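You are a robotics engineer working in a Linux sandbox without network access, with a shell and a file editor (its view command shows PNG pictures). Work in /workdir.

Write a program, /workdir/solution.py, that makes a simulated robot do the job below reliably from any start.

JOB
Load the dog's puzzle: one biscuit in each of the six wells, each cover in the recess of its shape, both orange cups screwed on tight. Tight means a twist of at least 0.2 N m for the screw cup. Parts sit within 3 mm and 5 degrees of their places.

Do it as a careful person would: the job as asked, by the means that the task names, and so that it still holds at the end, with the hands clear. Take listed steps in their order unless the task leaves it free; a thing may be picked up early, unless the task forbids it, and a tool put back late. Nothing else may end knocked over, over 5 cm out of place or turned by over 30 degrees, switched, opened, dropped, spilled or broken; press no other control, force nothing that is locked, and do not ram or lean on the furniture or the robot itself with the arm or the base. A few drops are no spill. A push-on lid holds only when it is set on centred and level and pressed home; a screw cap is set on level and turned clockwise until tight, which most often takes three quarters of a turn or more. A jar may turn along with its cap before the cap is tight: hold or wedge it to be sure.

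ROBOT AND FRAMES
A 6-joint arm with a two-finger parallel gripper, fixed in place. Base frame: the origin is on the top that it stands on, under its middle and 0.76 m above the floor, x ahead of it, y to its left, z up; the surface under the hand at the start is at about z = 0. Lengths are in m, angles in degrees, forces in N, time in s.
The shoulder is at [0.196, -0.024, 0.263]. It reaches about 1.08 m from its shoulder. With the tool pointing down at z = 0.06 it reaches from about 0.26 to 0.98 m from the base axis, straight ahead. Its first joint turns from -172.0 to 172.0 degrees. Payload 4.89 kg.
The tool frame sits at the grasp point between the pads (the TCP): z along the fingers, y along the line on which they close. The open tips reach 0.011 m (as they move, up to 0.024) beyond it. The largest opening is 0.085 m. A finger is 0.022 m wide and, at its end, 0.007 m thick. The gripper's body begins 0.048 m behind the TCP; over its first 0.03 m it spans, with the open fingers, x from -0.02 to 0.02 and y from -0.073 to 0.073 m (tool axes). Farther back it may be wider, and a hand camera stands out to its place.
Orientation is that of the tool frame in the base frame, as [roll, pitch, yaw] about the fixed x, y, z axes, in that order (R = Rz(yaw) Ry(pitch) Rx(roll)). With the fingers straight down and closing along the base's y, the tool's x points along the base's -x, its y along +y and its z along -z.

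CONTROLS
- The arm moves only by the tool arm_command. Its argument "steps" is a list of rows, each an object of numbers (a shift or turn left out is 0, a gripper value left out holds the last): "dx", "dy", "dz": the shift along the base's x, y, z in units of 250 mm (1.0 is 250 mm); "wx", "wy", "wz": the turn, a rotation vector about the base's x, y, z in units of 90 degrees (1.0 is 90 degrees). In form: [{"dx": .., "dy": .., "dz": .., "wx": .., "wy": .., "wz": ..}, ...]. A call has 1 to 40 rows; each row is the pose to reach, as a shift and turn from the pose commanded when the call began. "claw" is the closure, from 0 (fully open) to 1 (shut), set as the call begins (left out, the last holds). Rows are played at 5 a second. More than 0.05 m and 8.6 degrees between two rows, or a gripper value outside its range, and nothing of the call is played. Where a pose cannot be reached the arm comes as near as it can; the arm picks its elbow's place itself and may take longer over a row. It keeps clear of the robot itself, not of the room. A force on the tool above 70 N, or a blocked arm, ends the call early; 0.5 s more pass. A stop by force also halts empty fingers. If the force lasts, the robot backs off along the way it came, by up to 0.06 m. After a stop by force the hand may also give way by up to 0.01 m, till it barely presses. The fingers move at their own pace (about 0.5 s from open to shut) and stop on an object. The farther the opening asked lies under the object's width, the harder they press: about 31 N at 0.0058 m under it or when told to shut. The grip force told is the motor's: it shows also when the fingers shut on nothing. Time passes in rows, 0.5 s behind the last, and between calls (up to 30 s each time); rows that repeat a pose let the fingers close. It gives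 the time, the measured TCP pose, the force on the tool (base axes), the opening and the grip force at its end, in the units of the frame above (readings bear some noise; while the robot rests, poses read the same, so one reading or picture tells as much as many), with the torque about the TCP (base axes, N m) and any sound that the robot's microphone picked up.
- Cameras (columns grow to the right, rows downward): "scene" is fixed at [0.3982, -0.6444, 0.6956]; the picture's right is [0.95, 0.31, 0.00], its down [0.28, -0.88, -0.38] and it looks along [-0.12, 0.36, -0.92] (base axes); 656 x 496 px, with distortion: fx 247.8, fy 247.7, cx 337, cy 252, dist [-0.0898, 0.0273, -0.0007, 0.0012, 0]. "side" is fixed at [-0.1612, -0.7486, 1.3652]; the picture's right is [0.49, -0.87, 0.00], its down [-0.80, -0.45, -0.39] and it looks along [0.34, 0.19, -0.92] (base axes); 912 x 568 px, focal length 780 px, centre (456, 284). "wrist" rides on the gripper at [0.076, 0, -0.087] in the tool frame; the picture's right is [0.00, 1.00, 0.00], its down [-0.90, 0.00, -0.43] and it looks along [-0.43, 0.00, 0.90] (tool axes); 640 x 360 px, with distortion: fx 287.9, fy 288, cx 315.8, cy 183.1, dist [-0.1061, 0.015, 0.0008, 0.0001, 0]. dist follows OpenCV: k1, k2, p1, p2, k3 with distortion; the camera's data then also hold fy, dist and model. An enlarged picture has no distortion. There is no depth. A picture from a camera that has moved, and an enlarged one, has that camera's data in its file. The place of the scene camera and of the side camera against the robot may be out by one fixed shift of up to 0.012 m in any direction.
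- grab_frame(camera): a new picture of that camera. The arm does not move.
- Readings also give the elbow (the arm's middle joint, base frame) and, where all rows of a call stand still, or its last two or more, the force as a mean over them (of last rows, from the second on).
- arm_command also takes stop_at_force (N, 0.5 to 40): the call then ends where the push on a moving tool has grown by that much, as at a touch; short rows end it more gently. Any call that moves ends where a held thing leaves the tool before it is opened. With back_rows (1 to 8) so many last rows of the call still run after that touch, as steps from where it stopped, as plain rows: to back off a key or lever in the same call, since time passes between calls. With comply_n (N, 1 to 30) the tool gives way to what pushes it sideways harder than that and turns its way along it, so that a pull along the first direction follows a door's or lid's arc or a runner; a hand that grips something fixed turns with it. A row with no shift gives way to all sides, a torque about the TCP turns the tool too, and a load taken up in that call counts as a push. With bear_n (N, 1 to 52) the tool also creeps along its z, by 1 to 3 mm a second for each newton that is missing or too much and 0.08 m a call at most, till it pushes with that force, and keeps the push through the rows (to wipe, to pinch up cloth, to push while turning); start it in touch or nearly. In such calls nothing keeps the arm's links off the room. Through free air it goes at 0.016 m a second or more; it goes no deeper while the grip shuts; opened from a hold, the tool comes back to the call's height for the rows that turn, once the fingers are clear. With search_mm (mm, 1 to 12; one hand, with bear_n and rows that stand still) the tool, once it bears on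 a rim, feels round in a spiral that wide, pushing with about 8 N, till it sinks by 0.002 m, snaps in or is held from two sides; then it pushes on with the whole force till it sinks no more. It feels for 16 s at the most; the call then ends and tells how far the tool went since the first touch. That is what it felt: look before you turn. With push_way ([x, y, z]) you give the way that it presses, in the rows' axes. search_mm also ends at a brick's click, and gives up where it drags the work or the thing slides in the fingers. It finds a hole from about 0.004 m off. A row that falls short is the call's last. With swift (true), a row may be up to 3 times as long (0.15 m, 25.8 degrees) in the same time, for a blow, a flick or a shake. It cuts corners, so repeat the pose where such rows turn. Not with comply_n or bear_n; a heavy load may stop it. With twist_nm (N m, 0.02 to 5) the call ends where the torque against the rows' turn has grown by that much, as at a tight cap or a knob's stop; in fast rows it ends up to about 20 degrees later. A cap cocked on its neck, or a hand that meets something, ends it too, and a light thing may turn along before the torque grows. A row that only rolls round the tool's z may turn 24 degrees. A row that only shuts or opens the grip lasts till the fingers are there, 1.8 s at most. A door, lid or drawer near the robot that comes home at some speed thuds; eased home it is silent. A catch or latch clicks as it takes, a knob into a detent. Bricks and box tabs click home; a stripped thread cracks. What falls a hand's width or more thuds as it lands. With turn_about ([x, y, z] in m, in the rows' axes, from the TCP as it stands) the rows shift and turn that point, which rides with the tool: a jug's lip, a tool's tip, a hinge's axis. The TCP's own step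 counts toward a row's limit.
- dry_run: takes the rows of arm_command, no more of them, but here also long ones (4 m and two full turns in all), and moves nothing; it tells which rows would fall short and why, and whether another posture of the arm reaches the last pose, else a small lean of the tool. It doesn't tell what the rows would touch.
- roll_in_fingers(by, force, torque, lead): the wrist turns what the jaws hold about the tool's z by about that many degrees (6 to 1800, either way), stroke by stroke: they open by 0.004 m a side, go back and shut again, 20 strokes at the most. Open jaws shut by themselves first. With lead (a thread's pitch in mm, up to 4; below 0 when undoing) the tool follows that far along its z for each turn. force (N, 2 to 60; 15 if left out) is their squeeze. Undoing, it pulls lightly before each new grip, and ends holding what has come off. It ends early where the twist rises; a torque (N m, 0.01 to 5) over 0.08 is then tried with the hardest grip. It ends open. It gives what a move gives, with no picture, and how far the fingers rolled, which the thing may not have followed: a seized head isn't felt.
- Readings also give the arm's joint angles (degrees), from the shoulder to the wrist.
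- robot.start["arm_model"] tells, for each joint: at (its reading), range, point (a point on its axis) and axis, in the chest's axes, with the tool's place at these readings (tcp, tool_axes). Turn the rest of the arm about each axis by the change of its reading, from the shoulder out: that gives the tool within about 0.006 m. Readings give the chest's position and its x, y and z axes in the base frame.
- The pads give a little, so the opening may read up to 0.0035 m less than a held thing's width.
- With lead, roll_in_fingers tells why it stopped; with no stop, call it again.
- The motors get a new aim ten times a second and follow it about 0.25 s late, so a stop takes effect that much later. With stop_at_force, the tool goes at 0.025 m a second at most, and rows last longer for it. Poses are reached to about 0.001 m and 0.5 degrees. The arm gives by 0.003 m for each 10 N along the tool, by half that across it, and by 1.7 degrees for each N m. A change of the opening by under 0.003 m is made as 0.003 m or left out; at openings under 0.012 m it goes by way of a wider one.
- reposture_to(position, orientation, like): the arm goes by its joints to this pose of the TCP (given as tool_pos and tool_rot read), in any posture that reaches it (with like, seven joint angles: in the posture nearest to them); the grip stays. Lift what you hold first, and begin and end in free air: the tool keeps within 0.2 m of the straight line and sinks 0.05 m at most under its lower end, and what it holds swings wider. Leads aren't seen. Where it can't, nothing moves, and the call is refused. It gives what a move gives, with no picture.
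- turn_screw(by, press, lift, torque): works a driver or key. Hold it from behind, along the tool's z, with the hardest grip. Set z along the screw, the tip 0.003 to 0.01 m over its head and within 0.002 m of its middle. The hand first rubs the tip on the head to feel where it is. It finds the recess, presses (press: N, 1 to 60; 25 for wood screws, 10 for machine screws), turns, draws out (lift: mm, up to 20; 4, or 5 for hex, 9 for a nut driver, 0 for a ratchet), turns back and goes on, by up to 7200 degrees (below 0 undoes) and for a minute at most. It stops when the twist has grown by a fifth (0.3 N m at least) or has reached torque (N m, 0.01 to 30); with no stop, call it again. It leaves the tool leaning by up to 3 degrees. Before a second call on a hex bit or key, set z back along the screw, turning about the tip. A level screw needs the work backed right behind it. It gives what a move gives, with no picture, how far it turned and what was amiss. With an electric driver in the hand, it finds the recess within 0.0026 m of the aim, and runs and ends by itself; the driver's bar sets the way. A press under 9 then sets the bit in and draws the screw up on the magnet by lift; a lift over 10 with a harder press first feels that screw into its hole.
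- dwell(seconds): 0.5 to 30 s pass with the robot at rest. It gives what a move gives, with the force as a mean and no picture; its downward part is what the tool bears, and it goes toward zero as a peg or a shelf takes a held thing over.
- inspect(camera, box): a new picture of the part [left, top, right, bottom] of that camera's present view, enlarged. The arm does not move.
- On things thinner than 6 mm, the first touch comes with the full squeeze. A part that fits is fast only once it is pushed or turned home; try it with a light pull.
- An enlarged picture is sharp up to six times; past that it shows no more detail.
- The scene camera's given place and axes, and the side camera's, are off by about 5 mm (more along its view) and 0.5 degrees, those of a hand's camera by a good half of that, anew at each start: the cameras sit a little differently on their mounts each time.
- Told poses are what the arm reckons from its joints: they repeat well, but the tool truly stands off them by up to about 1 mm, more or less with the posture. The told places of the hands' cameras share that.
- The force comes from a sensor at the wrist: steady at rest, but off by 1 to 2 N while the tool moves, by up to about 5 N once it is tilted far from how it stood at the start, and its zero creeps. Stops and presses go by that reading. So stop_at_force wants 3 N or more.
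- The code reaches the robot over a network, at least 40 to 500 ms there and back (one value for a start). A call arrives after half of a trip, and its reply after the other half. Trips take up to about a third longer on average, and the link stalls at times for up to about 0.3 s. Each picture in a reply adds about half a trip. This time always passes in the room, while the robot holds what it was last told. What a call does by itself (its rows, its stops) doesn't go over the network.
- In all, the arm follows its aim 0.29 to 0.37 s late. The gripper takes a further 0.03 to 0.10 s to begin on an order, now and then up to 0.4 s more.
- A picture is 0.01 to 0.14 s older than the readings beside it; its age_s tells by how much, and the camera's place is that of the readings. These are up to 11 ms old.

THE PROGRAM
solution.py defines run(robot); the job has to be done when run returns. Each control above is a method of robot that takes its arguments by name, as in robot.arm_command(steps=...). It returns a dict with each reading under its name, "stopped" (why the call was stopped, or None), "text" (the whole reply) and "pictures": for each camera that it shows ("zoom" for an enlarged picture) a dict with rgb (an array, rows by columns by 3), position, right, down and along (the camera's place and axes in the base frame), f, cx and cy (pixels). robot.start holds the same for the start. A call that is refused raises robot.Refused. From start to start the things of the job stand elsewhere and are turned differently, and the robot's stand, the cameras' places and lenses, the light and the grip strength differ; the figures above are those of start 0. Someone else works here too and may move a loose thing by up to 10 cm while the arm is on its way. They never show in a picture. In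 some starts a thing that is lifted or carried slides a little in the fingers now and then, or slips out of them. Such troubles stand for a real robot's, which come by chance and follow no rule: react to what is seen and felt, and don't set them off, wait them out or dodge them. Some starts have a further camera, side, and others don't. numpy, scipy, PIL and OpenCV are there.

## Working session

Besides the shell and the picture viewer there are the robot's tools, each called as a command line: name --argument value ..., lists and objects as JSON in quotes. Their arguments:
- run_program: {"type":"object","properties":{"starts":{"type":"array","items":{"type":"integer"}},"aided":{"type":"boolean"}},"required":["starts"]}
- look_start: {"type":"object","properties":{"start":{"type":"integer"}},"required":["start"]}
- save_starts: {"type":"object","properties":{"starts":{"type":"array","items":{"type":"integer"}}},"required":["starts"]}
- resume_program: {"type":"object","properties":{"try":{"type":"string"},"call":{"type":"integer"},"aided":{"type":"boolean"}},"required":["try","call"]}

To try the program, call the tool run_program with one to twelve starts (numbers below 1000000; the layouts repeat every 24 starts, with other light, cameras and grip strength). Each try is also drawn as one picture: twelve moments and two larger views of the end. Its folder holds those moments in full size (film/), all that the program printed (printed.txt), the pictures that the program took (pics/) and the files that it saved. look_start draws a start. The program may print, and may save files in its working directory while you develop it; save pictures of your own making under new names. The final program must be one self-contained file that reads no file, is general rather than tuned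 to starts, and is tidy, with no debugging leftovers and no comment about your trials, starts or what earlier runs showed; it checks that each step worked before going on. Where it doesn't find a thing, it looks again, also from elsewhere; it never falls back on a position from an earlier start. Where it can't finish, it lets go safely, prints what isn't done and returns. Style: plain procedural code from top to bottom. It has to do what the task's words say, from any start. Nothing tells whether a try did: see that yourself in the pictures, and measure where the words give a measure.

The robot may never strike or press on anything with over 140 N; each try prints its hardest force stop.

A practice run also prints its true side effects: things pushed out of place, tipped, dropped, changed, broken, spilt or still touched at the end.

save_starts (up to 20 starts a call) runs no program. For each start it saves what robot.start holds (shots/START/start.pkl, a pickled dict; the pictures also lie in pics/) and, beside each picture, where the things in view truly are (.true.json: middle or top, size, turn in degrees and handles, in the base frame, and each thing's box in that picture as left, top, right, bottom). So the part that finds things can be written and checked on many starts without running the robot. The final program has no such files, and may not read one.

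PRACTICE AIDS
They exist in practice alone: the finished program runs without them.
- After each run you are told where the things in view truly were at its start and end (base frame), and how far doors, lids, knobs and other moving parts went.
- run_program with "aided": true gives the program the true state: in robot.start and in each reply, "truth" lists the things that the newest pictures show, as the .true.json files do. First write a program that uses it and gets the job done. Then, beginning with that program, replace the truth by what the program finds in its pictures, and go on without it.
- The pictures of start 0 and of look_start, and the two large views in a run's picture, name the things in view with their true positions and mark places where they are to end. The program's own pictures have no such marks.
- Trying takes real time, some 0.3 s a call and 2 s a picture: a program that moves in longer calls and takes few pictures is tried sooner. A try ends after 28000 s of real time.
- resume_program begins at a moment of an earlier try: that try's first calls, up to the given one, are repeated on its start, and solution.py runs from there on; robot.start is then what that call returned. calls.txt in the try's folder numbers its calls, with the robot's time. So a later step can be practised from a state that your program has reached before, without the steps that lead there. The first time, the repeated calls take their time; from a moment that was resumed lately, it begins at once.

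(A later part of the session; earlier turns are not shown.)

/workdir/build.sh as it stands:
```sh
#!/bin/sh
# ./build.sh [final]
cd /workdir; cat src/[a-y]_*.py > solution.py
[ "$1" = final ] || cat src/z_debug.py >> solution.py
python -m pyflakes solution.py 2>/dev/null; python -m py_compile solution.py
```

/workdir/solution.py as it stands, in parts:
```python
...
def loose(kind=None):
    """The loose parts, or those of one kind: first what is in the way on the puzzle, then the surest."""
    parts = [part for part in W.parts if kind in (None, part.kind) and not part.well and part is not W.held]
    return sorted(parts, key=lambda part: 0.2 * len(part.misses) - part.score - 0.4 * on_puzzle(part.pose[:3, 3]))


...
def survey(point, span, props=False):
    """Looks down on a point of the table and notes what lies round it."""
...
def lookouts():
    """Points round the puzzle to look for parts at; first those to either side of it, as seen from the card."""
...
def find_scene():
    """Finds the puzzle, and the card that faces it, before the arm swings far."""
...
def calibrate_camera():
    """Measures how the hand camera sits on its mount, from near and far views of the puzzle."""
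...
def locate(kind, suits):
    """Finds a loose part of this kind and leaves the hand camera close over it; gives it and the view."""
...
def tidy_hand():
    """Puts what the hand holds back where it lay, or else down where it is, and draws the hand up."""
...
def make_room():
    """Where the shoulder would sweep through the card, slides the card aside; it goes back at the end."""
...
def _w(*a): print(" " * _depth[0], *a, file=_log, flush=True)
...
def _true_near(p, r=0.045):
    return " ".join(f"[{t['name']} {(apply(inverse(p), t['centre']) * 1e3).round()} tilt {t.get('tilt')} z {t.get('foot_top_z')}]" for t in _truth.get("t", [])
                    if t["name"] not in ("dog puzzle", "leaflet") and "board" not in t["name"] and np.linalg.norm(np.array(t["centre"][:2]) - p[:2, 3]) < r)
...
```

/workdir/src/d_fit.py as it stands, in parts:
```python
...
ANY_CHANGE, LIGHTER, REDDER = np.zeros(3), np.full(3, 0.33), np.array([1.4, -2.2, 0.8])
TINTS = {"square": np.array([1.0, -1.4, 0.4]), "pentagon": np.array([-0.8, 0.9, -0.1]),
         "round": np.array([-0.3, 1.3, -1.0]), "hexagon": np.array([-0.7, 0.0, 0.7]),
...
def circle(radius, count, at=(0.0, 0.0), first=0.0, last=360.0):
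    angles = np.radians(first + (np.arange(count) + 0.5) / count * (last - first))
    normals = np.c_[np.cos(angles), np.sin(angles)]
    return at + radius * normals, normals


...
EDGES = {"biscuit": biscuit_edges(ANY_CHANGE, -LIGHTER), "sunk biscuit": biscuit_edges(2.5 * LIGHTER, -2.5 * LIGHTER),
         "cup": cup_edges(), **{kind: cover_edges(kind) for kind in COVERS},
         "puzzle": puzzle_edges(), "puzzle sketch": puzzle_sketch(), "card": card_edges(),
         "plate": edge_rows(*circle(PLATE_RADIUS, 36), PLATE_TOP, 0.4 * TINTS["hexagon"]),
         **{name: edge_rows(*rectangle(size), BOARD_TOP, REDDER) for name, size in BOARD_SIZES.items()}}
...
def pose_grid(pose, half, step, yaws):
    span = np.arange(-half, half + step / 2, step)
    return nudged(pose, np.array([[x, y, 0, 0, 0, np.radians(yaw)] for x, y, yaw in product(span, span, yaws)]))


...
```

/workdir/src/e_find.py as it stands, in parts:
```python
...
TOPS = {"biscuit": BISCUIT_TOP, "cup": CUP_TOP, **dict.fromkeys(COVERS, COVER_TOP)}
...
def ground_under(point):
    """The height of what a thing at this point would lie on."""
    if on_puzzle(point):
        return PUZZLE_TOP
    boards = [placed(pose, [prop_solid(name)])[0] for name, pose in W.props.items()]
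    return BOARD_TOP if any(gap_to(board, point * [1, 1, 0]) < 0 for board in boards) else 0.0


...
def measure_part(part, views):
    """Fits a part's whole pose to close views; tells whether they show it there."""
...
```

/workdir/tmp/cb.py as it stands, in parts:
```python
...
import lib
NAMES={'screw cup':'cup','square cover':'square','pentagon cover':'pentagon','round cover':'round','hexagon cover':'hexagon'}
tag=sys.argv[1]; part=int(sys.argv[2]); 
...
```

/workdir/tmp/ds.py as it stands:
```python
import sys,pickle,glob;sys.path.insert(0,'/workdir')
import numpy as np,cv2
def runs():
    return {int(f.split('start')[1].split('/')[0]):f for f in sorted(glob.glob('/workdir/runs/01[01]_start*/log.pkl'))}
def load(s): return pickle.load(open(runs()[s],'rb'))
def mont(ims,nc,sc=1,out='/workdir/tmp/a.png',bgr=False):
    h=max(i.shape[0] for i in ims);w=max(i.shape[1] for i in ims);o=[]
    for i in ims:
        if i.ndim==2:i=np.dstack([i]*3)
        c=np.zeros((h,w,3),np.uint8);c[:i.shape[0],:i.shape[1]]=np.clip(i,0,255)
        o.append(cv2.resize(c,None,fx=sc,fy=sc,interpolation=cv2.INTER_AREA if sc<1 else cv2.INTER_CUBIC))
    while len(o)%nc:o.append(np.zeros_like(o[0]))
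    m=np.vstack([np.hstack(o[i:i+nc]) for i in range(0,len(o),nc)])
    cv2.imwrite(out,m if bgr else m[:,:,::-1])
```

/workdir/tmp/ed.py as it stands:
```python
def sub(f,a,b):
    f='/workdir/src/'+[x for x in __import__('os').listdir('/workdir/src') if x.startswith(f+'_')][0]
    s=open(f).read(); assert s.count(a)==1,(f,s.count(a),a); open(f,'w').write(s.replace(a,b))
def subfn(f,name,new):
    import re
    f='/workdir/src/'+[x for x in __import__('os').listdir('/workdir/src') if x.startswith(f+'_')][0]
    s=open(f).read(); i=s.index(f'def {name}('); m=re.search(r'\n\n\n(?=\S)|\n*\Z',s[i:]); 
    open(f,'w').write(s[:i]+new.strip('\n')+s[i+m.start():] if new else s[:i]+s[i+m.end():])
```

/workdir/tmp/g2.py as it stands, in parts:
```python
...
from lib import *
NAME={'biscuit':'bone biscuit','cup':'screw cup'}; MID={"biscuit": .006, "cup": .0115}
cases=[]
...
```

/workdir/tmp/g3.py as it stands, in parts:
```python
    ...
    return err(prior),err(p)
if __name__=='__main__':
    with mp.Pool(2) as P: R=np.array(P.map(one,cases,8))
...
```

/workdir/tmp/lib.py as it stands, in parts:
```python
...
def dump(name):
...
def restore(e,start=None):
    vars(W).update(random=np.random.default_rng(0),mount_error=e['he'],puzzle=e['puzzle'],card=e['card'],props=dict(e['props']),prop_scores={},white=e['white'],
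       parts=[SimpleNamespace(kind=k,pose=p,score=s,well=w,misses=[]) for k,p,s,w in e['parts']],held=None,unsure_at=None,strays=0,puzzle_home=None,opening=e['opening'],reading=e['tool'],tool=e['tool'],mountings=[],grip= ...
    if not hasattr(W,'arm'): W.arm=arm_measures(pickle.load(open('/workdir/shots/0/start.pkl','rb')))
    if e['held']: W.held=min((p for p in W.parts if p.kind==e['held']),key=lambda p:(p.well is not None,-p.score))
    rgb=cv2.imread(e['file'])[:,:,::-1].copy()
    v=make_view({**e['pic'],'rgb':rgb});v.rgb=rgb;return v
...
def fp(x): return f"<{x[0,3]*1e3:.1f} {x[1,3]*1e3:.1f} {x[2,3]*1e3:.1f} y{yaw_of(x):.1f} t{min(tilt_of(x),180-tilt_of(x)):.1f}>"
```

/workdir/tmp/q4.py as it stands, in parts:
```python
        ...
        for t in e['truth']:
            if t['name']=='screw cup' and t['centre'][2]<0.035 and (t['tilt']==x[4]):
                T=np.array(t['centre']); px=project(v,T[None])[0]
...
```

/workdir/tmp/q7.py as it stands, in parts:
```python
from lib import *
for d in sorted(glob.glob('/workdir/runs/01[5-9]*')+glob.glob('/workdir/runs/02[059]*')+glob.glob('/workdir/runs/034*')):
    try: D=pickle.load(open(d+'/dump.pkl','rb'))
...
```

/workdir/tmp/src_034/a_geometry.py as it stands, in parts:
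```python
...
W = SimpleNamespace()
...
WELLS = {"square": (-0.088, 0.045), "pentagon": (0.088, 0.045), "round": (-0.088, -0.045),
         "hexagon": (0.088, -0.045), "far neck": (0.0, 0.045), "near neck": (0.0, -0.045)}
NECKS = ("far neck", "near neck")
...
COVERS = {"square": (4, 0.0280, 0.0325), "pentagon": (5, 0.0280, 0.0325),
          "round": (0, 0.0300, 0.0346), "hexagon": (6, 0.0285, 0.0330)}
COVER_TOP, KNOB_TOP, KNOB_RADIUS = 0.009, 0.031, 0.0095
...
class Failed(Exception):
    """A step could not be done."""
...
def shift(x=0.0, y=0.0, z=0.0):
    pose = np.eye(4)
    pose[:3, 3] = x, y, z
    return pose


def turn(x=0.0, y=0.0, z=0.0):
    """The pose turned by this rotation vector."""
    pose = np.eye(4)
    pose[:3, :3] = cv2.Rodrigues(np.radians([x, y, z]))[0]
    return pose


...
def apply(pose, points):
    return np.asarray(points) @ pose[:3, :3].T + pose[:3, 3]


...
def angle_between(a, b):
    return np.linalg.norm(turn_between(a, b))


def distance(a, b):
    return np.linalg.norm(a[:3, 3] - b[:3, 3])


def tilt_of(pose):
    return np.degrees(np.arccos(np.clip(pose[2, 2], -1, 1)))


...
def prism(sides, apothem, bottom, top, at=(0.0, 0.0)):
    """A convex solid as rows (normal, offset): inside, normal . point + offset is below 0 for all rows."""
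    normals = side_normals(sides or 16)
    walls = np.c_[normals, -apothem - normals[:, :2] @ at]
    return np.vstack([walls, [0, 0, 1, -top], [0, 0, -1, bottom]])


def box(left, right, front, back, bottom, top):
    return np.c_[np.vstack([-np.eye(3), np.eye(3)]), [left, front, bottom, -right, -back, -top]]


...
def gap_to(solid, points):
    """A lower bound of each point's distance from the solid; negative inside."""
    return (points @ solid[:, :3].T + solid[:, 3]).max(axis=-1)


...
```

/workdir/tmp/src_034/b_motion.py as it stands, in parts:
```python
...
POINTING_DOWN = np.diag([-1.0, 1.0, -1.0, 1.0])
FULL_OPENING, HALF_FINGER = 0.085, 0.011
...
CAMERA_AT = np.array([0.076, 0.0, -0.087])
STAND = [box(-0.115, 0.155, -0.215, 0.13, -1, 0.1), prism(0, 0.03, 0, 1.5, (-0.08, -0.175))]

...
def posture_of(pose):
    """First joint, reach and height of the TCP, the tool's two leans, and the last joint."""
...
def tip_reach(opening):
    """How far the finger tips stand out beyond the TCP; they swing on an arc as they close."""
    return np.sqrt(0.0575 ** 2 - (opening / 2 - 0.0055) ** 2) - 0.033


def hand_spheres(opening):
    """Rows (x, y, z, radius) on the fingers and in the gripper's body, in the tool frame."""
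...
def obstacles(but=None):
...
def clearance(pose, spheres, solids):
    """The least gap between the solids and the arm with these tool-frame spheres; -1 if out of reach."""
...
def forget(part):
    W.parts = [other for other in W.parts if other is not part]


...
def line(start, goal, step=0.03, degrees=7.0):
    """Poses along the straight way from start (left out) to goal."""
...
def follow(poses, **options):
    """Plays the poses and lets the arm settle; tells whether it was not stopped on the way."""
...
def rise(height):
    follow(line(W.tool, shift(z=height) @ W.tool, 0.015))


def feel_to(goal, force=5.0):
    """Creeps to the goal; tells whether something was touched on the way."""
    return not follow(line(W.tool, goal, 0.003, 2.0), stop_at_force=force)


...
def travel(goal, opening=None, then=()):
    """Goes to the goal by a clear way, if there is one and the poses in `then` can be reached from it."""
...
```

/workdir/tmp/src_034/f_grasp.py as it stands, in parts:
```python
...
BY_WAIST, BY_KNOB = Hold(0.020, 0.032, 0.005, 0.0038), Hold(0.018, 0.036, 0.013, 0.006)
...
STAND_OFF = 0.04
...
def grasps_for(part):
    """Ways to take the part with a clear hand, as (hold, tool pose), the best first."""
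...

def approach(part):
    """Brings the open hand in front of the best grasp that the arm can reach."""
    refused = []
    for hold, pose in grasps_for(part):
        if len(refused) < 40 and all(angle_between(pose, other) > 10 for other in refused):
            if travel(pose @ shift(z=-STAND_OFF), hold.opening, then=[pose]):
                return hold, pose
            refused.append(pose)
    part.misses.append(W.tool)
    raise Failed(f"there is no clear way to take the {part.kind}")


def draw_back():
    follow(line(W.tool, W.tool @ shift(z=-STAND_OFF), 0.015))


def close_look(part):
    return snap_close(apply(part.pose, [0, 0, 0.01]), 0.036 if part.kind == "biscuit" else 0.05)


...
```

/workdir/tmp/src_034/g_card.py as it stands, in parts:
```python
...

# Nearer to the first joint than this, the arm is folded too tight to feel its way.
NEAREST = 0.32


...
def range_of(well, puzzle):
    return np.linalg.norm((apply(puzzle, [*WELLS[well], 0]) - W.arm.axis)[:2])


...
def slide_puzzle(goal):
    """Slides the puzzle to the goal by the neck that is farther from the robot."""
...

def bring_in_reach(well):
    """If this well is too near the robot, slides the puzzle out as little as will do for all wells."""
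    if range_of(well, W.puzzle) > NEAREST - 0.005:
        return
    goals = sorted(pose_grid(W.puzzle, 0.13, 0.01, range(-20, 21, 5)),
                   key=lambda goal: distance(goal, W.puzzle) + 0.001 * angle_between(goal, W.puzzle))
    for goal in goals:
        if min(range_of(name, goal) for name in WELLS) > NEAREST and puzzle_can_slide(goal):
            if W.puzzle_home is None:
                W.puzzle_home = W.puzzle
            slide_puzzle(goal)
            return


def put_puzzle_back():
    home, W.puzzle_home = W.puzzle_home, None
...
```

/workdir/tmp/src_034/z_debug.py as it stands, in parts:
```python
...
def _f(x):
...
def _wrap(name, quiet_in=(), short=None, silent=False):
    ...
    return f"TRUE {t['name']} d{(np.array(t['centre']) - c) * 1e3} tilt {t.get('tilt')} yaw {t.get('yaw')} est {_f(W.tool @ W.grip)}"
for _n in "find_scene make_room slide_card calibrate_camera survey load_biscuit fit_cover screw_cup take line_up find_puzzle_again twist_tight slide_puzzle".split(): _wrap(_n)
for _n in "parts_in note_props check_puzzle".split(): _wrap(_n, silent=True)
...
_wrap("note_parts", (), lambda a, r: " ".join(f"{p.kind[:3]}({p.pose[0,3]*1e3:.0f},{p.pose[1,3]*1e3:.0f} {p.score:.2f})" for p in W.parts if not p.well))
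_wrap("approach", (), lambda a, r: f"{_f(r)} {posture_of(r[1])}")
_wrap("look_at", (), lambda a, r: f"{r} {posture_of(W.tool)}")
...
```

```bash
cd /workdir/tmp; cat > mc.py <<'E'
from lib import *
import lib
NAMES={'screw cup':'cup','square cover':'square','pentagon cover':'pentagon','round cover':'round','hexagon cover':'hexagon','bone biscuit':'biscuit'}
def scenes():
    S={}
    for d in sorted(glob.glob('/workdir/runs/02[59]*')+glob.glob('/workdir/runs/034*')):
        L=int(d.split('start')[1])%24
        if L in S: continue
        D=dump(os.path.basename(d)); e=next(e for e in D if 'load_biscuit' in e['stack'])
        T={}
        for x in D[:D.index(e)+1] if False else D:
            if x['n']>e['n']: break
            for t in x['truth'] or []:
                if t['name'] in NAMES: T[t['name'],round(t['centre'][0],2),round(t['centre'][1],2)]=t
        S[L]=(e,list(T.values()))
    return S
def setup(e,T):
    restore(e); W.parts=[]
    for t in T:
        k=NAMES[t['name']]; c=np.array(t['centre'])
        W.parts.append(SimpleNamespace(kind=k,pose=shift(c[0],c[1],ground_under(c))@turn(z=t.get('yaw') or 0),score=.7,well=None,misses=[]))
def move(p,rng):
    for _ in range(30):
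        a=rng.uniform(0,6.283); r=rng.uniform(.05,.1)
        pose=shift(r*np.cos(a),r*np.sin(a))@p.pose@turn(z=rng.uniform(-30,30)); pose[2,3]=ground_under(pose[:3,3])
        rim=apply(pose,EDGES[p.kind][:,:3]*[1.1,1.1,0]+[0,0,.003])
        solids=[s for s in obstacles(p) if not any(s is t for t in STAND[:1])]
        if all(gap_to(s,rim).min()>0.002 for s in solids) and len({ground_under(x) for x in rim})==1 and 0.22<np.hypot(*pose[:2,3])<1.1 and not(pose[0,3]<0.12 and -0.18<pose[1,3]<0.1): return pose
if __name__=='__main__':
    if not os.path.exists('mc_scenes.pkl'): pickle.dump(scenes(),open('mc_scenes.pkl','wb')); sys.exit()
    S=pickle.load(open('mc_scenes.pkl','rb')); out=[]; t0=time.time()
    for L in sorted(S)[int(sys.argv[2])::2]:
        rng=np.random.default_rng(L)
        for i in range(30):
            setup(*S[L]); 
            P=[p for p in W.parts if (p.kind=='biscuit')==(i%5!=0)]; p=P[rng.integers(len(P))]
            pose=move(p,rng)
            if pose is None: continue
            p.pose=pose; G=grasps_for(p)
            out.append((L,p.kind,pose,len(G),W.parts.index(p)))
            if not G: print(L,p.kind,fp(pose),'r',np.hypot(*pose[:2,3]).round(3),flush=True)
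    pickle.dump(out,open(f'mc_{sys.argv[1]}_{sys.argv[2]}.pkl','wb')); print(len(out),time.time()-t0)
E
python mc.py; (OMP_NUM_THREADS=1 timeout 560 python mc.py old 0 & OMP_NUM_THREADS=1 timeout 560 python mc.py old 1; wait)
```

```text
Traceback (most recent call last):
  File "/workdir/tmp/mc.py", line 40, in <module>
    out.append((L,p.kind,pose,len(G),W.parts.index(p)))
                                     ~~~~~~~~~~~~~^^^
ValueError: The truth value of an array with more than one element is ambiguous. Use a.any() or a.all()
Traceback (most recent call last):
  File "/workdir/tmp/mc.py", line 40, in <module>
    out.append((L,p.kind,pose,len(G),W.parts.index(p)))
                                     ~~~~~~~~~~~~~^^^
ValueError: The truth value of an array with more than one element is ambiguous. Use a.any() or a.all()
```

```bash
cd /workdir/tmp; sed -i 's/W.parts.index(p)/[q is p for q in W.parts].index(True)/' mc.py; (OMP_NUM_THREADS=1 timeout 570 python mc.py old 0 & OMP_NUM_THREADS=1 timeout 570 python mc.py old 1; wait)
```

```text
0 biscuit <169.2 -182.7 0.0 y52.4 t0.0> r 0.249
0 biscuit <172.2 -189.9 0.0 y51.8 t0.0> r 0.256
4 biscuit <-32.7 -254.0 0.0 y115.0 t0.0> r 0.256
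5 biscuit <150.2 -214.0 0.0 y-17.5 t0.0> r 0.261
5 biscuit <125.0 -227.9 0.0 y168.3 t0.0> r 0.26
11 square <960.7 482.3 0.0 y19.2 t0.0> r 1.075
10 biscuit <13.9 -227.4 0.0 y-117.6 t0.0> r 0.228
10 biscuit <137.1 -199.6 0.0 y140.4 t0.0> r 0.242
10 biscuit <135.2 -187.5 0.0 y118.6 t0.0> r 0.231
15 square <993.9 339.2 0.0 y50.0 t0.0> r 1.05
16 square <964.6 -359.3 0.0 y0.9 t0.0> r 1.029
19 hexagon <879.3 492.9 0.0 y64.4 t0.0> r 1.008
21 biscuit <69.3 -238.7 0.0 y-114.6 t0.0> r 0.249
21 biscuit <188.3 -170.8 0.0 y-139.8 t0.0> r 0.254
21 square <930.9 -446.5 0.0 y18.2 t0.0> r 1.032
21 biscuit <178.0 -173.3 0.0 y-38.3 t0.0> r 0.248
23 square <1016.1 -394.6 0.0 y-14.8 t0.0> r 1.09
20 biscuit <109.8 -205.2 0.0 y-80.8 t0.0> r 0.233
23 biscuit <164.8 -221.1 0.0 y-179.1 t0.0> r 0.276
23 hexagon <1015.8 -316.8 0.0 y-24.8 t0.0> r 1.064
23 biscuit <72.9 -226.1 0.0 y44.8 t0.0> r 0.238
353 317.16646575927734
358 342.79833602905273
```

```bash
cd /workdir/tmp
python - <<'E'
from ed import *
sub('b','''STAND = [box(-0.115, 0.155, -0.215, 0.13, -1, 0.1), prism(0, 0.03, 0, 1.5, (-0.08, -0.175))]''',
'''STAND = [box(-0.115, 0.155, -0.218, 0.13, 0.064, 0.1), box(-0.1, 0.1, -0.17, 0.1, -1, 0.1),
         prism(0, 0.03, 0, 1.5, (-0.08, -0.175))]''')
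subfn('f','approach','''
def approach(part):
    """Brings the open hand in front of the best grasp that the arm can reach; gives that grasp, or None."""
    refused = []
    for hold, pose in grasps_for(part):
        if len(refused) < 40 and all(angle_between(pose, other) > 10 for other in refused):
            if travel(pose @ shift(z=-STAND_OFF), hold.opening, then=[pose]):
                return hold, pose
            refused.append(pose)
    return None
''')
sub('f','''def close_look(part):''','''def ways_into_the_open(part):
    """Shifts that would slide a part to where it can be taken, first those after which the hand need lean least."""
    solids, rim = obstacles(), apply(part.pose, EDGES[part.kind][:, :3] * [1, 1, 0] + [0, 0, 0.003])
    least, ways = min(0.003, min(gap_to(solid, rim).min() for solid in solids) - 0.001), []
    for length, direction in product((0.03, 0.06), circle(1.0, 10)[0]):
        way = shift(*length * direction)
        passed = np.vstack([apply(step, rim) for step in line(np.eye(4), way, 0.01)])
        if all(gap_to(solid, passed).min() > least for solid in solids):
            grasps = grasps_for(SimpleNamespace(kind=part.kind, pose=way @ part.pose, misses=[]))
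            ways += [(300 * length - tilt_of(pose) + 30 * (hold is BY_WAIST), way) for hold, pose in grasps[:1]]
    return [way for _, way in sorted(ways, key=lambda choice: choice[0])]


def drag_clear(part):
    """Draws a part out of an awkward place under a light touch of the shut fingers."""
    forget(part)
    solids, shut, hover = obstacles(), hand_spheres(0.0), shift(z=0.008)
    top = shift(*apply(part.pose, [0, 0, KNOB_TOP if part.kind in COVERS else TOPS[part.kind]]))
    for way, lean, yaw in product(ways_into_the_open(part), (10, 25, 40, 52, 62), range(0, 360, 20)):
        pose = top @ turn(z=yaw) @ turn(y=lean) @ shift(-HALF_FINGER, 0, tip_reach(0.0)) @ POINTING_DOWN
        if (min(clearance(step, shut, solids) for step in (pose, hover @ pose, way @ pose)) > 0.001
                and travel(hover @ pose @ shift(z=-STAND_OFF), 0.0, then=[pose, way @ pose])):
            if not feel_to(hover @ pose) and feel_to(shift(z=-0.004) @ pose, 3.0):
                pressed = shift(z=-0.0008) @ W.tool
                follow(line(pressed, way @ pressed, 0.003), stop_at_force=10)
                part.pose = way @ part.pose
            rise(0.008)
            draw_back()
            break
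    part.misses = []
    W.parts.append(part)


def close_look(part):''')
sub('f','''    approach(part)
    if not measure_part(part, views + [close_look(part)]):
        raise Failed(f"the {kind} is no longer where it was")
    hold, pose = approach(part)
''','''    if len(part.misses) > 2 or not approach(part):
        drag_clear(part)
        raise Failed(f"the {kind} could not be taken where it lay")
    if not measure_part(part, views + [close_look(part)]):
        raise Failed(f"the {kind} is no longer where it was")
    grasp = approach(part)
    if grasp is None:
        part.misses.append(W.tool)
        raise Failed(f"there is no clear way to take the {kind}")
    hold, pose = grasp
''')
sub('g','''# Nearer to the first joint than this, the arm is folded too tight to feel its way.
NEAREST = 0.32
''','''# Nearer to the first joint than this, the arm is folded too tight to feel its way, or to turn a cup steadily.
NEAREST = {well: 0.357 if well in NECKS else 0.32 for well in WELLS}
''')
subfn('g','bring_in_reach','''
def bring_in_reach(well):
    """If this well is too near the robot, slides the puzzle out as little as will do for all wells."""
    def cost(goal):
        too_near = max(NEAREST[name] - range_of(name, goal) for name in WELLS)
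        return 20 * max(0.0, too_near) + distance(goal, W.puzzle) + 0.001 * angle_between(goal, W.puzzle)

    if range_of(well, W.puzzle) > NEAREST[well] - 0.009:
        return
    goal = next(filter(puzzle_can_slide, sorted(pose_grid(W.puzzle, 0.13, 0.01, range(-20, 21, 5)), key=cost)))
    if distance(goal, W.puzzle) > 0.005:
        if W.puzzle_home is None:
            W.puzzle_home = W.puzzle
        slide_puzzle(goal)
''')
s=open('../src/z_debug.py').read()
s=s.replace('''_wrap("approach", (), lambda a, r: f"{_f(r)} {posture_of(r[1])}")''','''_wrap("approach", (), lambda a, r: f"{_f(r)} {r and posture_of(r[1])}")''').replace("twist_tight slide_puzzle","twist_tight slide_puzzle drag_clear")
open('../src/z_debug.py','w').write(s)
E
cat > q8.py <<'E'
from lib import *
import lib
for name,n in (('034_start171',78),('025_start147',90),('020_start123',79),('034_start171',411)):
    D=dump(name); e=[e for e in D if e['n']<=n][-1]; restore(e)
    lib.slide_puzzle=globals()['slide_puzzle']=lambda g:print(name,fp(W.puzzle),'->',fp(g),{w:round(range_of(w,g),3) for w in WELLS})
    print({w:round(range_of(w,W.puzzle),3) for w in WELLS})
    t=time.time(); bring_in_reach(min(WELLS,key=lambda w:range_of(w,W.puzzle)-NEAREST[w])); print(time.time()-t)
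E
python q8.py
```

```text
{'square': np.float64(0.349), 'pentagon': np.float64(0.232), 'round': np.float64(0.409), 'hexagon': np.float64(0.315), 'far neck': np.float64(0.283), 'near neck': np.float64(0.355)}
034_start171 <368.8 74.6 0.0 y141.1 t0.0> -> <448.8 104.6 0.0 y136.1 t0.0> {'square': np.float64(0.421), 'pentagon': np.float64(0.323), 'round': np.float64(0.489), 'hexagon': np.float64(0.408), 'far neck': np.float64(0.365), 'near neck': np.float64(0.442)}
0.4095289707183838
{'square': np.float64(0.349), 'pentagon': np.float64(0.231), 'round': np.float64(0.409), 'hexagon': np.float64(0.314), 'far neck': np.float64(0.283), 'near neck': np.float64(0.353)}
025_start147 <368.3 72.7 -0.3 y141.3 t0.0> -> <438.3 122.7 -0.3 y136.3 t0.0> {'square': np.float64(0.412), 'pentagon': np.float64(0.321), 'round': np.float64(0.482), 'hexagon': np.float64(0.408), 'far neck': np.float64(0.359), 'near neck': np.float64(0.438)}
0.39545178413391113
{'square': np.float64(0.349), 'pentagon': np.float64(0.231), 'round': np.float64(0.409), 'hexagon': np.float64(0.314), 'far neck': np.float64(0.283), 'near neck': np.float64(0.354)}
020_start123 <368.5 73.1 -0.5 y141.2 t0.0> -> <438.5 123.1 -0.5 y136.2 t0.0> {'square': np.float64(0.412), 'pentagon': np.float64(0.322), 'round': np.float64(0.483), 'hexagon': np.float64(0.408), 'far neck': np.float64(0.359), 'near neck': np.float64(0.438)}
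0.41228342056274414
{'square': np.float64(0.339), 'pentagon': np.float64(0.294), 'round': np.float64(0.42), 'hexagon': np.float64(0.384), 'far neck': np.float64(0.305), 'near neck': np.float64(0.393)}
034_start171 <397.7 87.0 0.4 y117.9 t0.0> -> <447.7 87.0 0.4 y127.9 t0.0> {'square': np.float64(0.406), 'pentagon': np.float64(0.325), 'round': np.float64(0.48), 'hexagon': np.float64(0.413), 'far neck': np.float64(0.357), 'near neck': np.float64(0.439)}
0.4051225185394287
```

```bash
cd /workdir/tmp; python - <<'E'
from ed import *
sub('g','''    goal = next(filter(puzzle_can_slide, sorted(pose_grid(W.puzzle, 0.13, 0.01, range(-20, 21, 5)), key=cost)))
''','''    goals = sorted(pose_grid(W.puzzle, 0.13, 0.01, range(-20, 21, 5)), key=cost)
    goal = next(filter(puzzle_can_slide, goals), W.puzzle)
''')
E
cat > x_drag.py <<'E'


_LEANS = [10]
def load_puzzle(undone):
    find_scene(); make_room(); calibrate_camera()
    for place in lookouts()[:2]:
        survey(place, 0.36, props=True)
    for kind, lean in (("biscuit", 10), ("biscuit", 40), ("biscuit", 52), ("biscuit", 62), ("biscuit", 25), ("square", 52), ("hexagon", 40), ("cup", 40)):
        _LEANS[:] = [lean]
        try:
            tidy_hand()
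            part, view = locate(kind, None)
            before = part.pose
            _w("XX before", kind, lean, _true_near(before, 0.03))
            drag_clear(part)
            survey(part.pose[:3, 3], 0.2)
            _w("XX after", kind, lean, "way", (part.pose - before)[:3, 3] * 1e3, _true_near(part.pose, 0.07))
            for p in loose(kind):
                if distance(p.pose, part.pose) < 0.03: p.score = 0.36
        except (Failed, W.robot.Refused) as e: print(e)
E
cd ..; ./build.sh; sed -i 's/(10, 25, 40, 52, 62)/_LEANS/' solution.py; cat tmp/x_drag.py >> solution.py; python -c "import ast;ast.parse(open('solution.py').read())"
```

```text
(no output)
```

run_program --starts '[53,95]' --aided true

```text
start 53: the program ran to its end; ended at 386 s after 141 calls; force stops 0; side effects: none; picture: runs/035_start53/film.png
truly, at the start (base frame, m): dog puzzle middle [0.256, -0.508, 0.024], turned 155.0 degrees; bone biscuit middle [0.247, -0.084, 0.016], turned 38.0 degrees; bone biscuit middle [0.224, -0.151, 0.012], turned -47.0 degrees; bone biscuit middle [0.413, -0.085, 0.016], turned 14.0 degrees; bone biscuit middle [0.223, -0.228, 0.012], turned -170.0 degrees; bone biscuit middle [0.381, -0.163, 0.016], turned 131.0 degrees; bone biscuit middle [0.325, -0.264, 0.016], turned 59.0 degrees; square cover middle [0.202, -0.807, 0.016], turned -42.0 degrees; pentagon cover middle [0.405, -0.725, 0.026], turned -90.0 degrees; round cover middle [0.298, -0.825, 0.026], turned -90.0 degrees; hexagon cover middle [0.402, -0.925, 0.026], turned -90.0 degrees; screw cup middle [0.314, -0.744, 0.022], turned 8.0 degrees; screw cup middle [0.402, -0.825, 0.022], turned -90.0 degrees; leaflet middle [0.615, -0.476, 0.133], turned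 -93.0 degrees; biscuit board middle [0.338, -0.18, 0.005], turned -90.0 degrees; pepper mill middle [0.785, -0.52, 0.09], turned 10.0 degrees
truly, at the end (base frame, m): dog puzzle middle [0.256, -0.508, 0.024], turned 155.0 degrees; bone biscuit middle [0.248, -0.084, 0.016], turned 38.0 degrees; bone biscuit middle [0.224, -0.151, 0.012], turned -47.0 degrees; bone biscuit middle [0.441, -0.076, 0.015], turned 17.0 degrees; bone biscuit middle [0.223, -0.228, 0.012], turned -170.0 degrees; bone biscuit middle [0.407, -0.154, 0.016], turned 131.0 degrees; bone biscuit middle [0.347, -0.257, 0.016], turned 59.0 degrees; square cover middle [0.202, -0.777, 0.016], turned -42.0 degrees; pentagon cover middle [0.405, -0.725, 0.026], turned -90.0 degrees; round cover middle [0.298, -0.825, 0.026], turned -90.0 degrees; hexagon cover middle [0.402, -0.895, 0.026], turned -90.0 degrees; screw cup middle [0.343, -0.735, 0.022], turned 8.0 degrees; screw cup middle [0.402, -0.825, 0.022], turned -90.0 degrees; cover board middle [0.35, -0.825, 0.005], turned -90.0 degrees; leaflet middle [0.615, -0.476, 0.133], turned -93.0 degrees; dinner plate middle [0.65, -0.88, 0.013], turned 0.0 degrees
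Not done: the biscuit of the square well.
Not done: the cover of the square well.
Not done: the biscuit of the pentagon well.
Not done: the cover of the pentagon well.
Not done: the biscuit of the round well.
Not done: the cover of the round well.
Not done: the biscuit of the hexagon well.
Not done: the cover of the hexagon well.
Not done: the biscuit of the far neck well.
Not done: the cup of the far neck well.
Not done: the biscuit of the near neck well.
Not done: the cup of the near neck well.

start 95: the program ran to its end; ended at 513 s after 193 calls; force stops 0; side effects: none; picture: runs/035_start95/film.png
truly, at the start (base frame, m): dog puzzle middle [0.504, -0.46, 0.024], turned -176.0 degrees; bone biscuit middle [0.174, -0.287, 0.016], turned 151.0 degrees; bone biscuit middle [0.191, -0.458, 0.013], turned 155.0 degrees; bone biscuit middle [0.076, -0.412, 0.011], turned -110.0 degrees; bone biscuit middle [0.095, -0.279, 0.016], turned 71.0 degrees; bone biscuit middle [0.294, -0.335, 0.016], turned 31.0 degrees; bone biscuit middle [0.232, -0.308, 0.016], turned 62.0 degrees; square cover middle [0.925, -0.402, 0.026], turned 0.0 degrees; pentagon cover middle [0.728, -0.348, 0.026], turned 56.0 degrees; round cover middle [0.825, -0.402, 0.026], turned 0.0 degrees; hexagon cover middle [0.925, -0.298, 0.026], turned 0.0 degrees; screw cup middle [0.721, -0.475, 0.017], turned -151.0 degrees; screw cup middle [0.763, -0.25, 0.022], turned 173.0 degrees; leaflet middle [0.448, -0.085, 0.133], turned -6.0 degrees; pepper mill middle [0.521, 0.08, 0.09], turned 96.0 degrees; pillar candle middle [0.608, 0.085, 0.067], turned 0.0 degrees
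truly, at the end (base frame, m): dog puzzle middle [0.504, -0.46, 0.024], turned -176.0 degrees; bone biscuit middle [0.2, -0.279, 0.016], turned 152.0 degrees; bone biscuit middle [0.191, -0.458, 0.013], turned 155.0 degrees; bone biscuit middle [0.076, -0.412, 0.011], turned -109.0 degrees; bone biscuit middle [0.095, -0.279, 0.016], turned 71.0 degrees; bone biscuit middle [0.329, -0.325, 0.016], turned 31.0 degrees; bone biscuit middle [0.277, -0.295, 0.016], turned 62.0 degrees; square cover middle [0.925, -0.402, 0.026], turned 0.0 degrees; pentagon cover middle [0.728, -0.348, 0.026], turned 56.0 degrees; round cover middle [0.825, -0.402, 0.026], turned 0.0 degrees; hexagon cover middle [0.908, -0.273, 0.026], turned 0.0 degrees; screw cup middle [0.721, -0.475, 0.017], turned -151.0 degrees; screw cup middle [0.788, -0.239, 0.02], turned 173.0 degrees; leaflet middle [0.45, -0.084, 0.133], turned -5.0 degrees
Not done: the biscuit of the square well.
Not done: the cover of the square well.
Not done: the biscuit of the pentagon well.
Not done: the cover of the pentagon well.
Not done: the biscuit of the round well.
Not done: the cover of the round well.
Not done: the biscuit of the hexagon well.
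Not done: the cover of the hexagon well.
Not done: the biscuit of the far neck well.
Not done: the cup of the far neck well.
Not done: the biscuit of the near neck well.
Not done: the cup of the near neck well.
```

```bash
cd /workdir; for s in 53 95; do grep -A12 'XX before' runs/035_start$s/log.txt | grep -E 'XX|feel_to|!!|dry' | cut -c1-200; done
```

```text
 XX before biscuit 10 [bone biscuit [1. 1. 6.] tilt 0 z [0.01, 0.022]]
  feel_to False goal <375.4 -162.9 55.8 y180.0 t10.0> at <375.4 -162.9 55.8 y180.0 t10.0> F [-0.1, -0.3, -0.7]
  feel_to True goal <375.4 -162.9 43.8 y180.0 t10.0> at <375.8 -163.9 47.4 y179.8 t10.1> F [-0.1, -0.4, 0.7]
 XX after biscuit 10 way [28.5  9.3  0. ] [bone biscuit [ 50. -47.   6.] tilt 0 z [0.01, 0.022]] [bone biscuit [11. 26.  6.] tilt 0 z [0.01, 0.022]]
 XX before biscuit 40 [bone biscuit [-2. -0.  6.] tilt 0 z [0.01, 0.022]]
  feel_to False goal <421.5 -84.3 55.6 y180.0 t40.0> at <421.5 -84.3 55.6 y-180.0 t40.0> F [1.1, 0.1, -0.6]
  feel_to True goal <421.5 -84.3 43.6 y180.0 t40.0> at <421.8 -84.5 47.2 y-179.9 t39.8> F [1.5, -0.2, 0.3]
 XX after biscuit 40 way [28.5  9.3  0. ] [bone biscuit [-10.  -0.   6.] tilt 0 z [0.01, 0.022]]
 XX before biscuit 52 [bone biscuit [-1.  1.  6.] tilt 0 z [0.01, 0.022]]
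  feel_to False goal <338.2 -263.6 53.6 y180.0 t52.0> at <338.2 -263.6 53.6 y180.0 t52.0> F [1.3, 0.3, -1.1]
  feel_to True goal <338.2 -263.6 41.6 y180.0 t52.0> at <338.3 -264.3 45.1 y179.9 t52.0> F [0.7, 0.2, 0.2]
 XX after biscuit 52 way [28.5  9.3  0. ] [bone biscuit [-6.  5.  6.] tilt 0 z [0.01, 0.022]]
 XX before biscuit 62 [bone biscuit [0. 1. 6.] tilt 0 z [0.01, 0.022]]
  feel_to False goal <401.1 -161.3 51.1 y180.0 t62.0> at <401.1 -161.3 51.1 y-180.0 t62.0> F [1.4, 0.4, -1.0]
  feel_to True goal <401.1 -161.3 39.1 y180.0 t62.0> at <401.4 -161.3 42.8 y-179.5 t61.9> F [0.9, -0.1, 0.0]
 XX after biscuit 62 way [28.5  9.3  0. ] [bone biscuit [3. 6. 6.] tilt 0 z [0.01, 0.022]]
 XX before biscuit 25 [bone biscuit [-1. -1.  6.] tilt 0 z [0.01, 0.022]]
  feel_to False goal <434.3 -76.9 56.6 y180.0 t25.0> at <434.3 -76.9 56.6 y-180.0 t25.0> F [0.1, 0.2, 0.0]
  feel_to True goal <434.3 -76.9 44.6 y180.0 t25.0> at <433.9 -76.8 48.1 y-180.0 t24.7> F [0.3, -0.7, 0.4]
 XX after biscuit 25 way [28.5  9.3  0. ] [bone biscuit [-23.  -2.   5.] tilt 28 z [-0.001, 0.031]]
 XX before square 52 [square cover [-1.  0. 16.] tilt 0 z [0.0, 0.031]]
  feel_to False goal <215.2 -806.2 62.6 y180.0 t52.0> at <215.2 -806.2 62.6 y-180.0 t52.0> F [1.2, -0.2, -0.7]
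  feel_to True goal <215.2 -806.2 50.6 y180.0 t52.0> at <214.9 -806.4 54.2 y-179.8 t52.0> F [0.9, 0.4, -0.4]
 XX after square 52 way [ 0. 30.  0.] [square cover [-1.  0. 16.] tilt 0 z [0.0, 0.031]]
 XX before hexagon 40 [hexagon cover [-1. -0. 16.] tilt 0 z [0.01, 0.041]]
  feel_to False goal <406.4 -917.8 74.6 y-120.0 t40.0> at <406.4 -917.8 74.6 y-120.0 t40.0> F [-1.0, 0.1, 0.5]
  feel_to True goal <406.4 -917.8 62.6 y-120.0 t40.0> at <405.4 -918.8 66.4 y-119.5 t40.1> F [-1.2, 0.0, 1.0]
 XX after hexagon 40 way [ 0. 30.  0.] [hexagon cover [-1. -0. 16.] tilt 0 z [0.01, 0.041]] [screw cup [34. 60. 12.] tilt 0 z [0.01, 0.033]]
 XX before cup 40 [screw cup [-1. -0. 12.] tilt 0 z [0.01, 0.033]]
  feel_to False goal <321.8 -743.3 66.6 y180.0 t40.0> at <321.8 -743.3 66.6 y180.0 t40.0> F [0.5, 0.2, -0.7]
  feel_to True goal <321.8 -743.3 54.6 y180.0 t40.0> at <321.8 -743.5 58.2 y179.8 t40.1> F [0.7, -0.3, 0.2]
 XX after cup 40 way [28.5  9.3  0. ] [pentagon cover [ 54. -31.  16.] tilt 0 z [0.01, 0.041]] [screw cup [-1. -1. 12.] tilt 0 z [0.01, 0.033]]
 XX before biscuit 10 [bone biscuit [ 0. -1.  6.] tilt 0 z [0.01, 0.022]]
  feel_to False goal <286.3 -334.2 55.8 y180.0 t10.0> at <286.3 -334.2 55.8 y-180.0 t10.0> F [-0.2, 0.4, 0.2]
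  feel_to True goal <286.3 -334.2 43.8 y180.0 t10.0> at <287.7 -335.4 47.5 y179.8 t10.2> F [-0.4, -0.1, 1.1]
 XX after biscuit 10 way [28.5  9.3  0. ] [bone biscuit [-19.   3.   6.] tilt 0 z [0.01, 0.022]]
 XX before biscuit 40 [bone biscuit [-1. -1.  6.] tilt 0 z [0.01, 0.022]]
  feel_to False goal <238.6 -306.9 55.6 y180.0 t40.0> at <238.6 -306.9 55.6 y-180.0 t40.0> F [-2.0, 1.3, -0.5]
  feel_to True goal <238.6 -306.9 43.6 y180.0 t40.0> at <239.6 -307.8 47.2 y-179.9 t40.0> F [-3.1, 1.2, 0.9]
 XX after biscuit 40 way [28.5  9.3  0. ] [bone biscuit [-10. -55.   6.] tilt 0 z [0.01, 0.022]] [bone biscuit [-4.  1.  6.] tilt 0 z [0.01, 0.022]]
 XX before biscuit 52 [bone biscuit [-0.  0.  6.] tilt 0 z [0.01, 0.022]]
  feel_to False goal <316.6 -332.1 53.6 y180.0 t52.0> at <316.6 -332.1 53.6 y-180.0 t52.0> F [-2.9, 1.6, -0.6]
  feel_to True goal <316.6 -332.1 41.6 y180.0 t52.0> at <316.9 -332.4 45.3 y179.6 t52.3> F [-3.4, 1.5, 0.5]
 XX after biscuit 52 way [28.5  9.3  0. ] [bone biscuit [-4.  0.  6.] tilt 0 z [0.01, 0.022]]
 XX before biscuit 62 [bone biscuit [-0.  0.  6.] tilt 0 z [0.01, 0.022]]
  feel_to False goal <190.3 -286.5 51.1 y180.0 t62.0> at <190.3 -286.5 51.1 y180.0 t62.0> F [-3.6, 2.1, -1.3]
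  feel_to True goal <190.3 -286.5 39.1 y180.0 t62.0> at <190.2 -287.1 42.9 y179.6 t62.1> F [-4.2, 1.3, -0.1]
 XX after biscuit 62 way [28.5  9.3  0. ] [bone biscuit [1. 3. 6.] tilt 0 z [0.01, 0.022]] [bone biscuit [-59.  -5.   6.] tilt 0 z [0.01, 0.022]]
 XX before biscuit 25 [bone biscuit [-0. -0.  6.] tilt 0 z [0.01, 0.022]]
  feel_to False goal <257.1 -300.5 56.6 y180.0 t25.0> at <257.1 -300.5 56.6 y-180.0 t25.0> F [-1.5, 0.6, 0.2]
  feel_to True goal <257.1 -300.5 44.6 y180.0 t25.0> at <257.8 -301.3 48.5 y-179.7 t25.2> F [-1.7, 0.5, 0.9]
 XX after biscuit 25 way [28.5  9.3  0. ] [bone biscuit [-10. -54.   6.] tilt 0 z [0.01, 0.022]] [bone biscuit [-7.  6.  6.] tilt 0 z [0.01, 0.022]]
 XX before square 52 [square cover [ 1. -1. 16.] tilt 0 z [0.01, 0.041]]
 XX after square 52 way [0. 0. 0.] [square cover [ 1. -1. 16.] tilt 0 z [0.01, 0.041]]
 XX before hexagon 40 [hexagon cover [-0. -1. 16.] tilt 0 z [0.01, 0.041]]
  feel_to False goal <925.4 -290.0 74.6 y-100.0 t40.0> at <925.4 -290.0 74.6 y-100.0 t40.0> F [0.3, 1.3, -1.4]
  feel_to True goal <925.4 -290.0 62.6 y-100.0 t40.0> at <925.9 -290.9 66.5 y-100.0 t39.8> F [-0.1, 0.8, -0.2]
 XX after hexagon 40 way [-17.6  24.3   0. ] [hexagon cover [ 1. -1. 16.] tilt 0 z [0.01, 0.041]]
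 XX before cup 40 [screw cup [-1. -1. 12.] tilt 0 z [0.01, 0.033]]
  feel_to False goal <767.8 -244.5 66.6 y-140.0 t40.0> at <767.8 -244.5 66.6 y-140.0 t40.0> F [-1.8, 1.4, -1.2]
  feel_to True goal <767.8 -244.5 54.6 y-140.0 t40.0> at <769.1 -245.0 58.5 y-140.2 t39.8> F [-1.8, 0.8, -0.2]
 XX after cup 40 way [28.5  9.3  0. ] [screw cup [ 0.  3. 10.] tilt 19 z [-0.001, 0.042]]
```

```bash
cd /workdir/tmp; cat > mc2.py <<'E'
from mc import *
S=pickle.load(open('mc_scenes.pkl','rb'))
o=sum([pickle.load(open(f'mc_old_{p}.pkl','rb')) for p in (0,1)],[])
o=[x for x in o if not x[3]]+[(5,'biscuit',shift(.175,-.164,0)@turn(z=132),0,None)]
for L,kind,pose,n,i in o[int(sys.argv[1])::2]:
    setup(*S[L]); 
    part=W.parts[i] if i is not None else min(W.parts,key=lambda p:distance(p.pose,pose)); part.pose=pose
    t=time.time(); G=grasps_for(part)
    msg=f'{L} {kind} {fp(pose)} grasps {len(G)} '+(f'{G[0][0].width} {fp(G[0][1])}' if G else '')
    forget(part); ways=ways_into_the_open(part); solids, shut, hover = obstacles(), hand_spheres(0.0), shift(z=0.008)
    top = shift(*apply(part.pose, [0, 0, KNOB_TOP if part.kind in COVERS else TOPS[part.kind]]))
    msg+=f' | ways {len(ways)}'
    for way, lean, yaw in product(ways, (10, 25, 40, 52, 62), range(0, 360, 20)):
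        p = top @ turn(z=yaw) @ turn(y=lean) @ shift(-HALF_FINGER, 0, tip_reach(0.0)) @ POINTING_DOWN
        if min(clearance(step, shut, solids) for step in (p, hover @ p, way @ p, hover @ p @ shift(z=-STAND_OFF))) > 0.001:
            msg+=f' drag {(way[:2,3]*1e3).round()} lean {lean} yaw {yaw}'; break
    else: msg+=' NO DRAG'
    print(msg,round(time.time()-t),'s',flush=True)
E
(OMP_NUM_THREADS=1 python mc2.py 0 & OMP_NUM_THREADS=1 python mc2.py 1; wait)
```

```text
0 biscuit <169.2 -182.7 0.0 y52.4 t0.0> grasps 11 0.0416 <175.0 -184.4 26.8 y164.4 t32.0> | ways 14 drag [ 18. -24.] lean 40 yaw 0 11 s
0 biscuit <172.2 -189.9 0.0 y51.8 t0.0> grasps 19 0.0403 <178.0 -194.5 26.4 y141.8 t40.0> | ways 14 drag [29.  9.] lean 40 yaw 0 11 s
10 biscuit <13.9 -227.4 0.0 y-117.6 t0.0> grasps 0  | ways 6 drag [-18. -24.] lean 52 yaw 300 10 s
4 biscuit <-32.7 -254.0 0.0 y115.0 t0.0> grasps 0  | ways 13 drag [ 35. -49.] lean 52 yaw 300 13 s
10 biscuit <135.2 -187.5 0.0 y118.6 t0.0> grasps 0  | ways 5 NO DRAG 5 s
10 biscuit <137.1 -199.6 0.0 y140.4 t0.0> grasps 0  | ways 2 NO DRAG 4 s
16 square <964.6 -359.3 0.0 y0.9 t0.0> grasps 0  | ways 1 NO DRAG 5 s
20 biscuit <109.8 -205.2 0.0 y-80.8 t0.0> grasps 0  | ways 7 NO DRAG 8 s
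5 biscuit <150.2 -214.0 0.0 y-17.5 t0.0> grasps 10 0.0403 <147.3 -223.2 23.8 y72.5 t56.0> | ways 14 drag [ -0. -60.] lean 52 yaw 0 10 s
5 biscuit <125.0 -227.9 0.0 y168.3 t0.0> grasps 13 0.0403 <123.5 -235.3 26.4 y78.3 t40.0> | ways 18 drag [ 35. -49.] lean 40 yaw 260 10 s
11 square <960.7 482.3 0.0 y19.2 t0.0> grasps 0  | ways 0 NO DRAG 3 s
19 hexagon <879.3 492.9 0.0 y64.4 t0.0> grasps 0  | ways 0 NO DRAG 6 s
15 square <993.9 339.2 0.0 y50.0 t0.0> grasps 0  | ways 0 NO DRAG 8 s
21 biscuit <188.3 -170.8 0.0 y-139.8 t0.0> grasps 3 0.0403 <193.9 -177.4 31.3 y130.2 t48.0> | ways 8 drag [29.  9.] lean 25 yaw 0 6 s
21 biscuit <69.3 -238.7 0.0 y-114.6 t0.0> grasps 0  | ways 6 drag [ -0. -60.] lean 40 yaw 280 9 s
21 biscuit <178.0 -173.3 0.0 y-38.3 t0.0> grasps 1 0.02 <185.7 -179.5 32.5 y141.7 t48.0> | ways 6 drag [57. 19.] lean 40 yaw 0 6 s
21 square <930.9 -446.5 0.0 y18.2 t0.0> grasps 0  | ways 1 NO DRAG 4 s
23 square <1016.1 -394.6 0.0 y-14.8 t0.0> grasps 0  | ways 0 NO DRAG 3 s
23 biscuit <164.8 -221.1 0.0 y-179.1 t0.0> grasps 26 0.0403 <164.9 -227.3 27.0 y90.9 t32.0> | ways 11 drag [57. 19.] lean 40 yaw 0 8 s
23 hexagon <1015.8 -316.8 0.0 y-24.8 t0.0> grasps 0  | ways 1 NO DRAG 4 s
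23 biscuit <72.9 -226.1 0.0 y44.8 t0.0> grasps 2 0.0416 <76.6 -234.8 23.7 y112.8 t56.0> | ways 6 drag [-29.  -9.] lean 40 yaw 280 10 s
5 biscuit <175.0 -164.0 0.0 y132.0 t0.0> grasps 9 0.0403 <182.1 -157.6 23.8 y-138.0 t56.0> | ways 13 drag [ -0. -30.] lean 40 yaw 0 12 s
```

```bash
cd /workdir; ./build.sh
```

```text
(no output)
```

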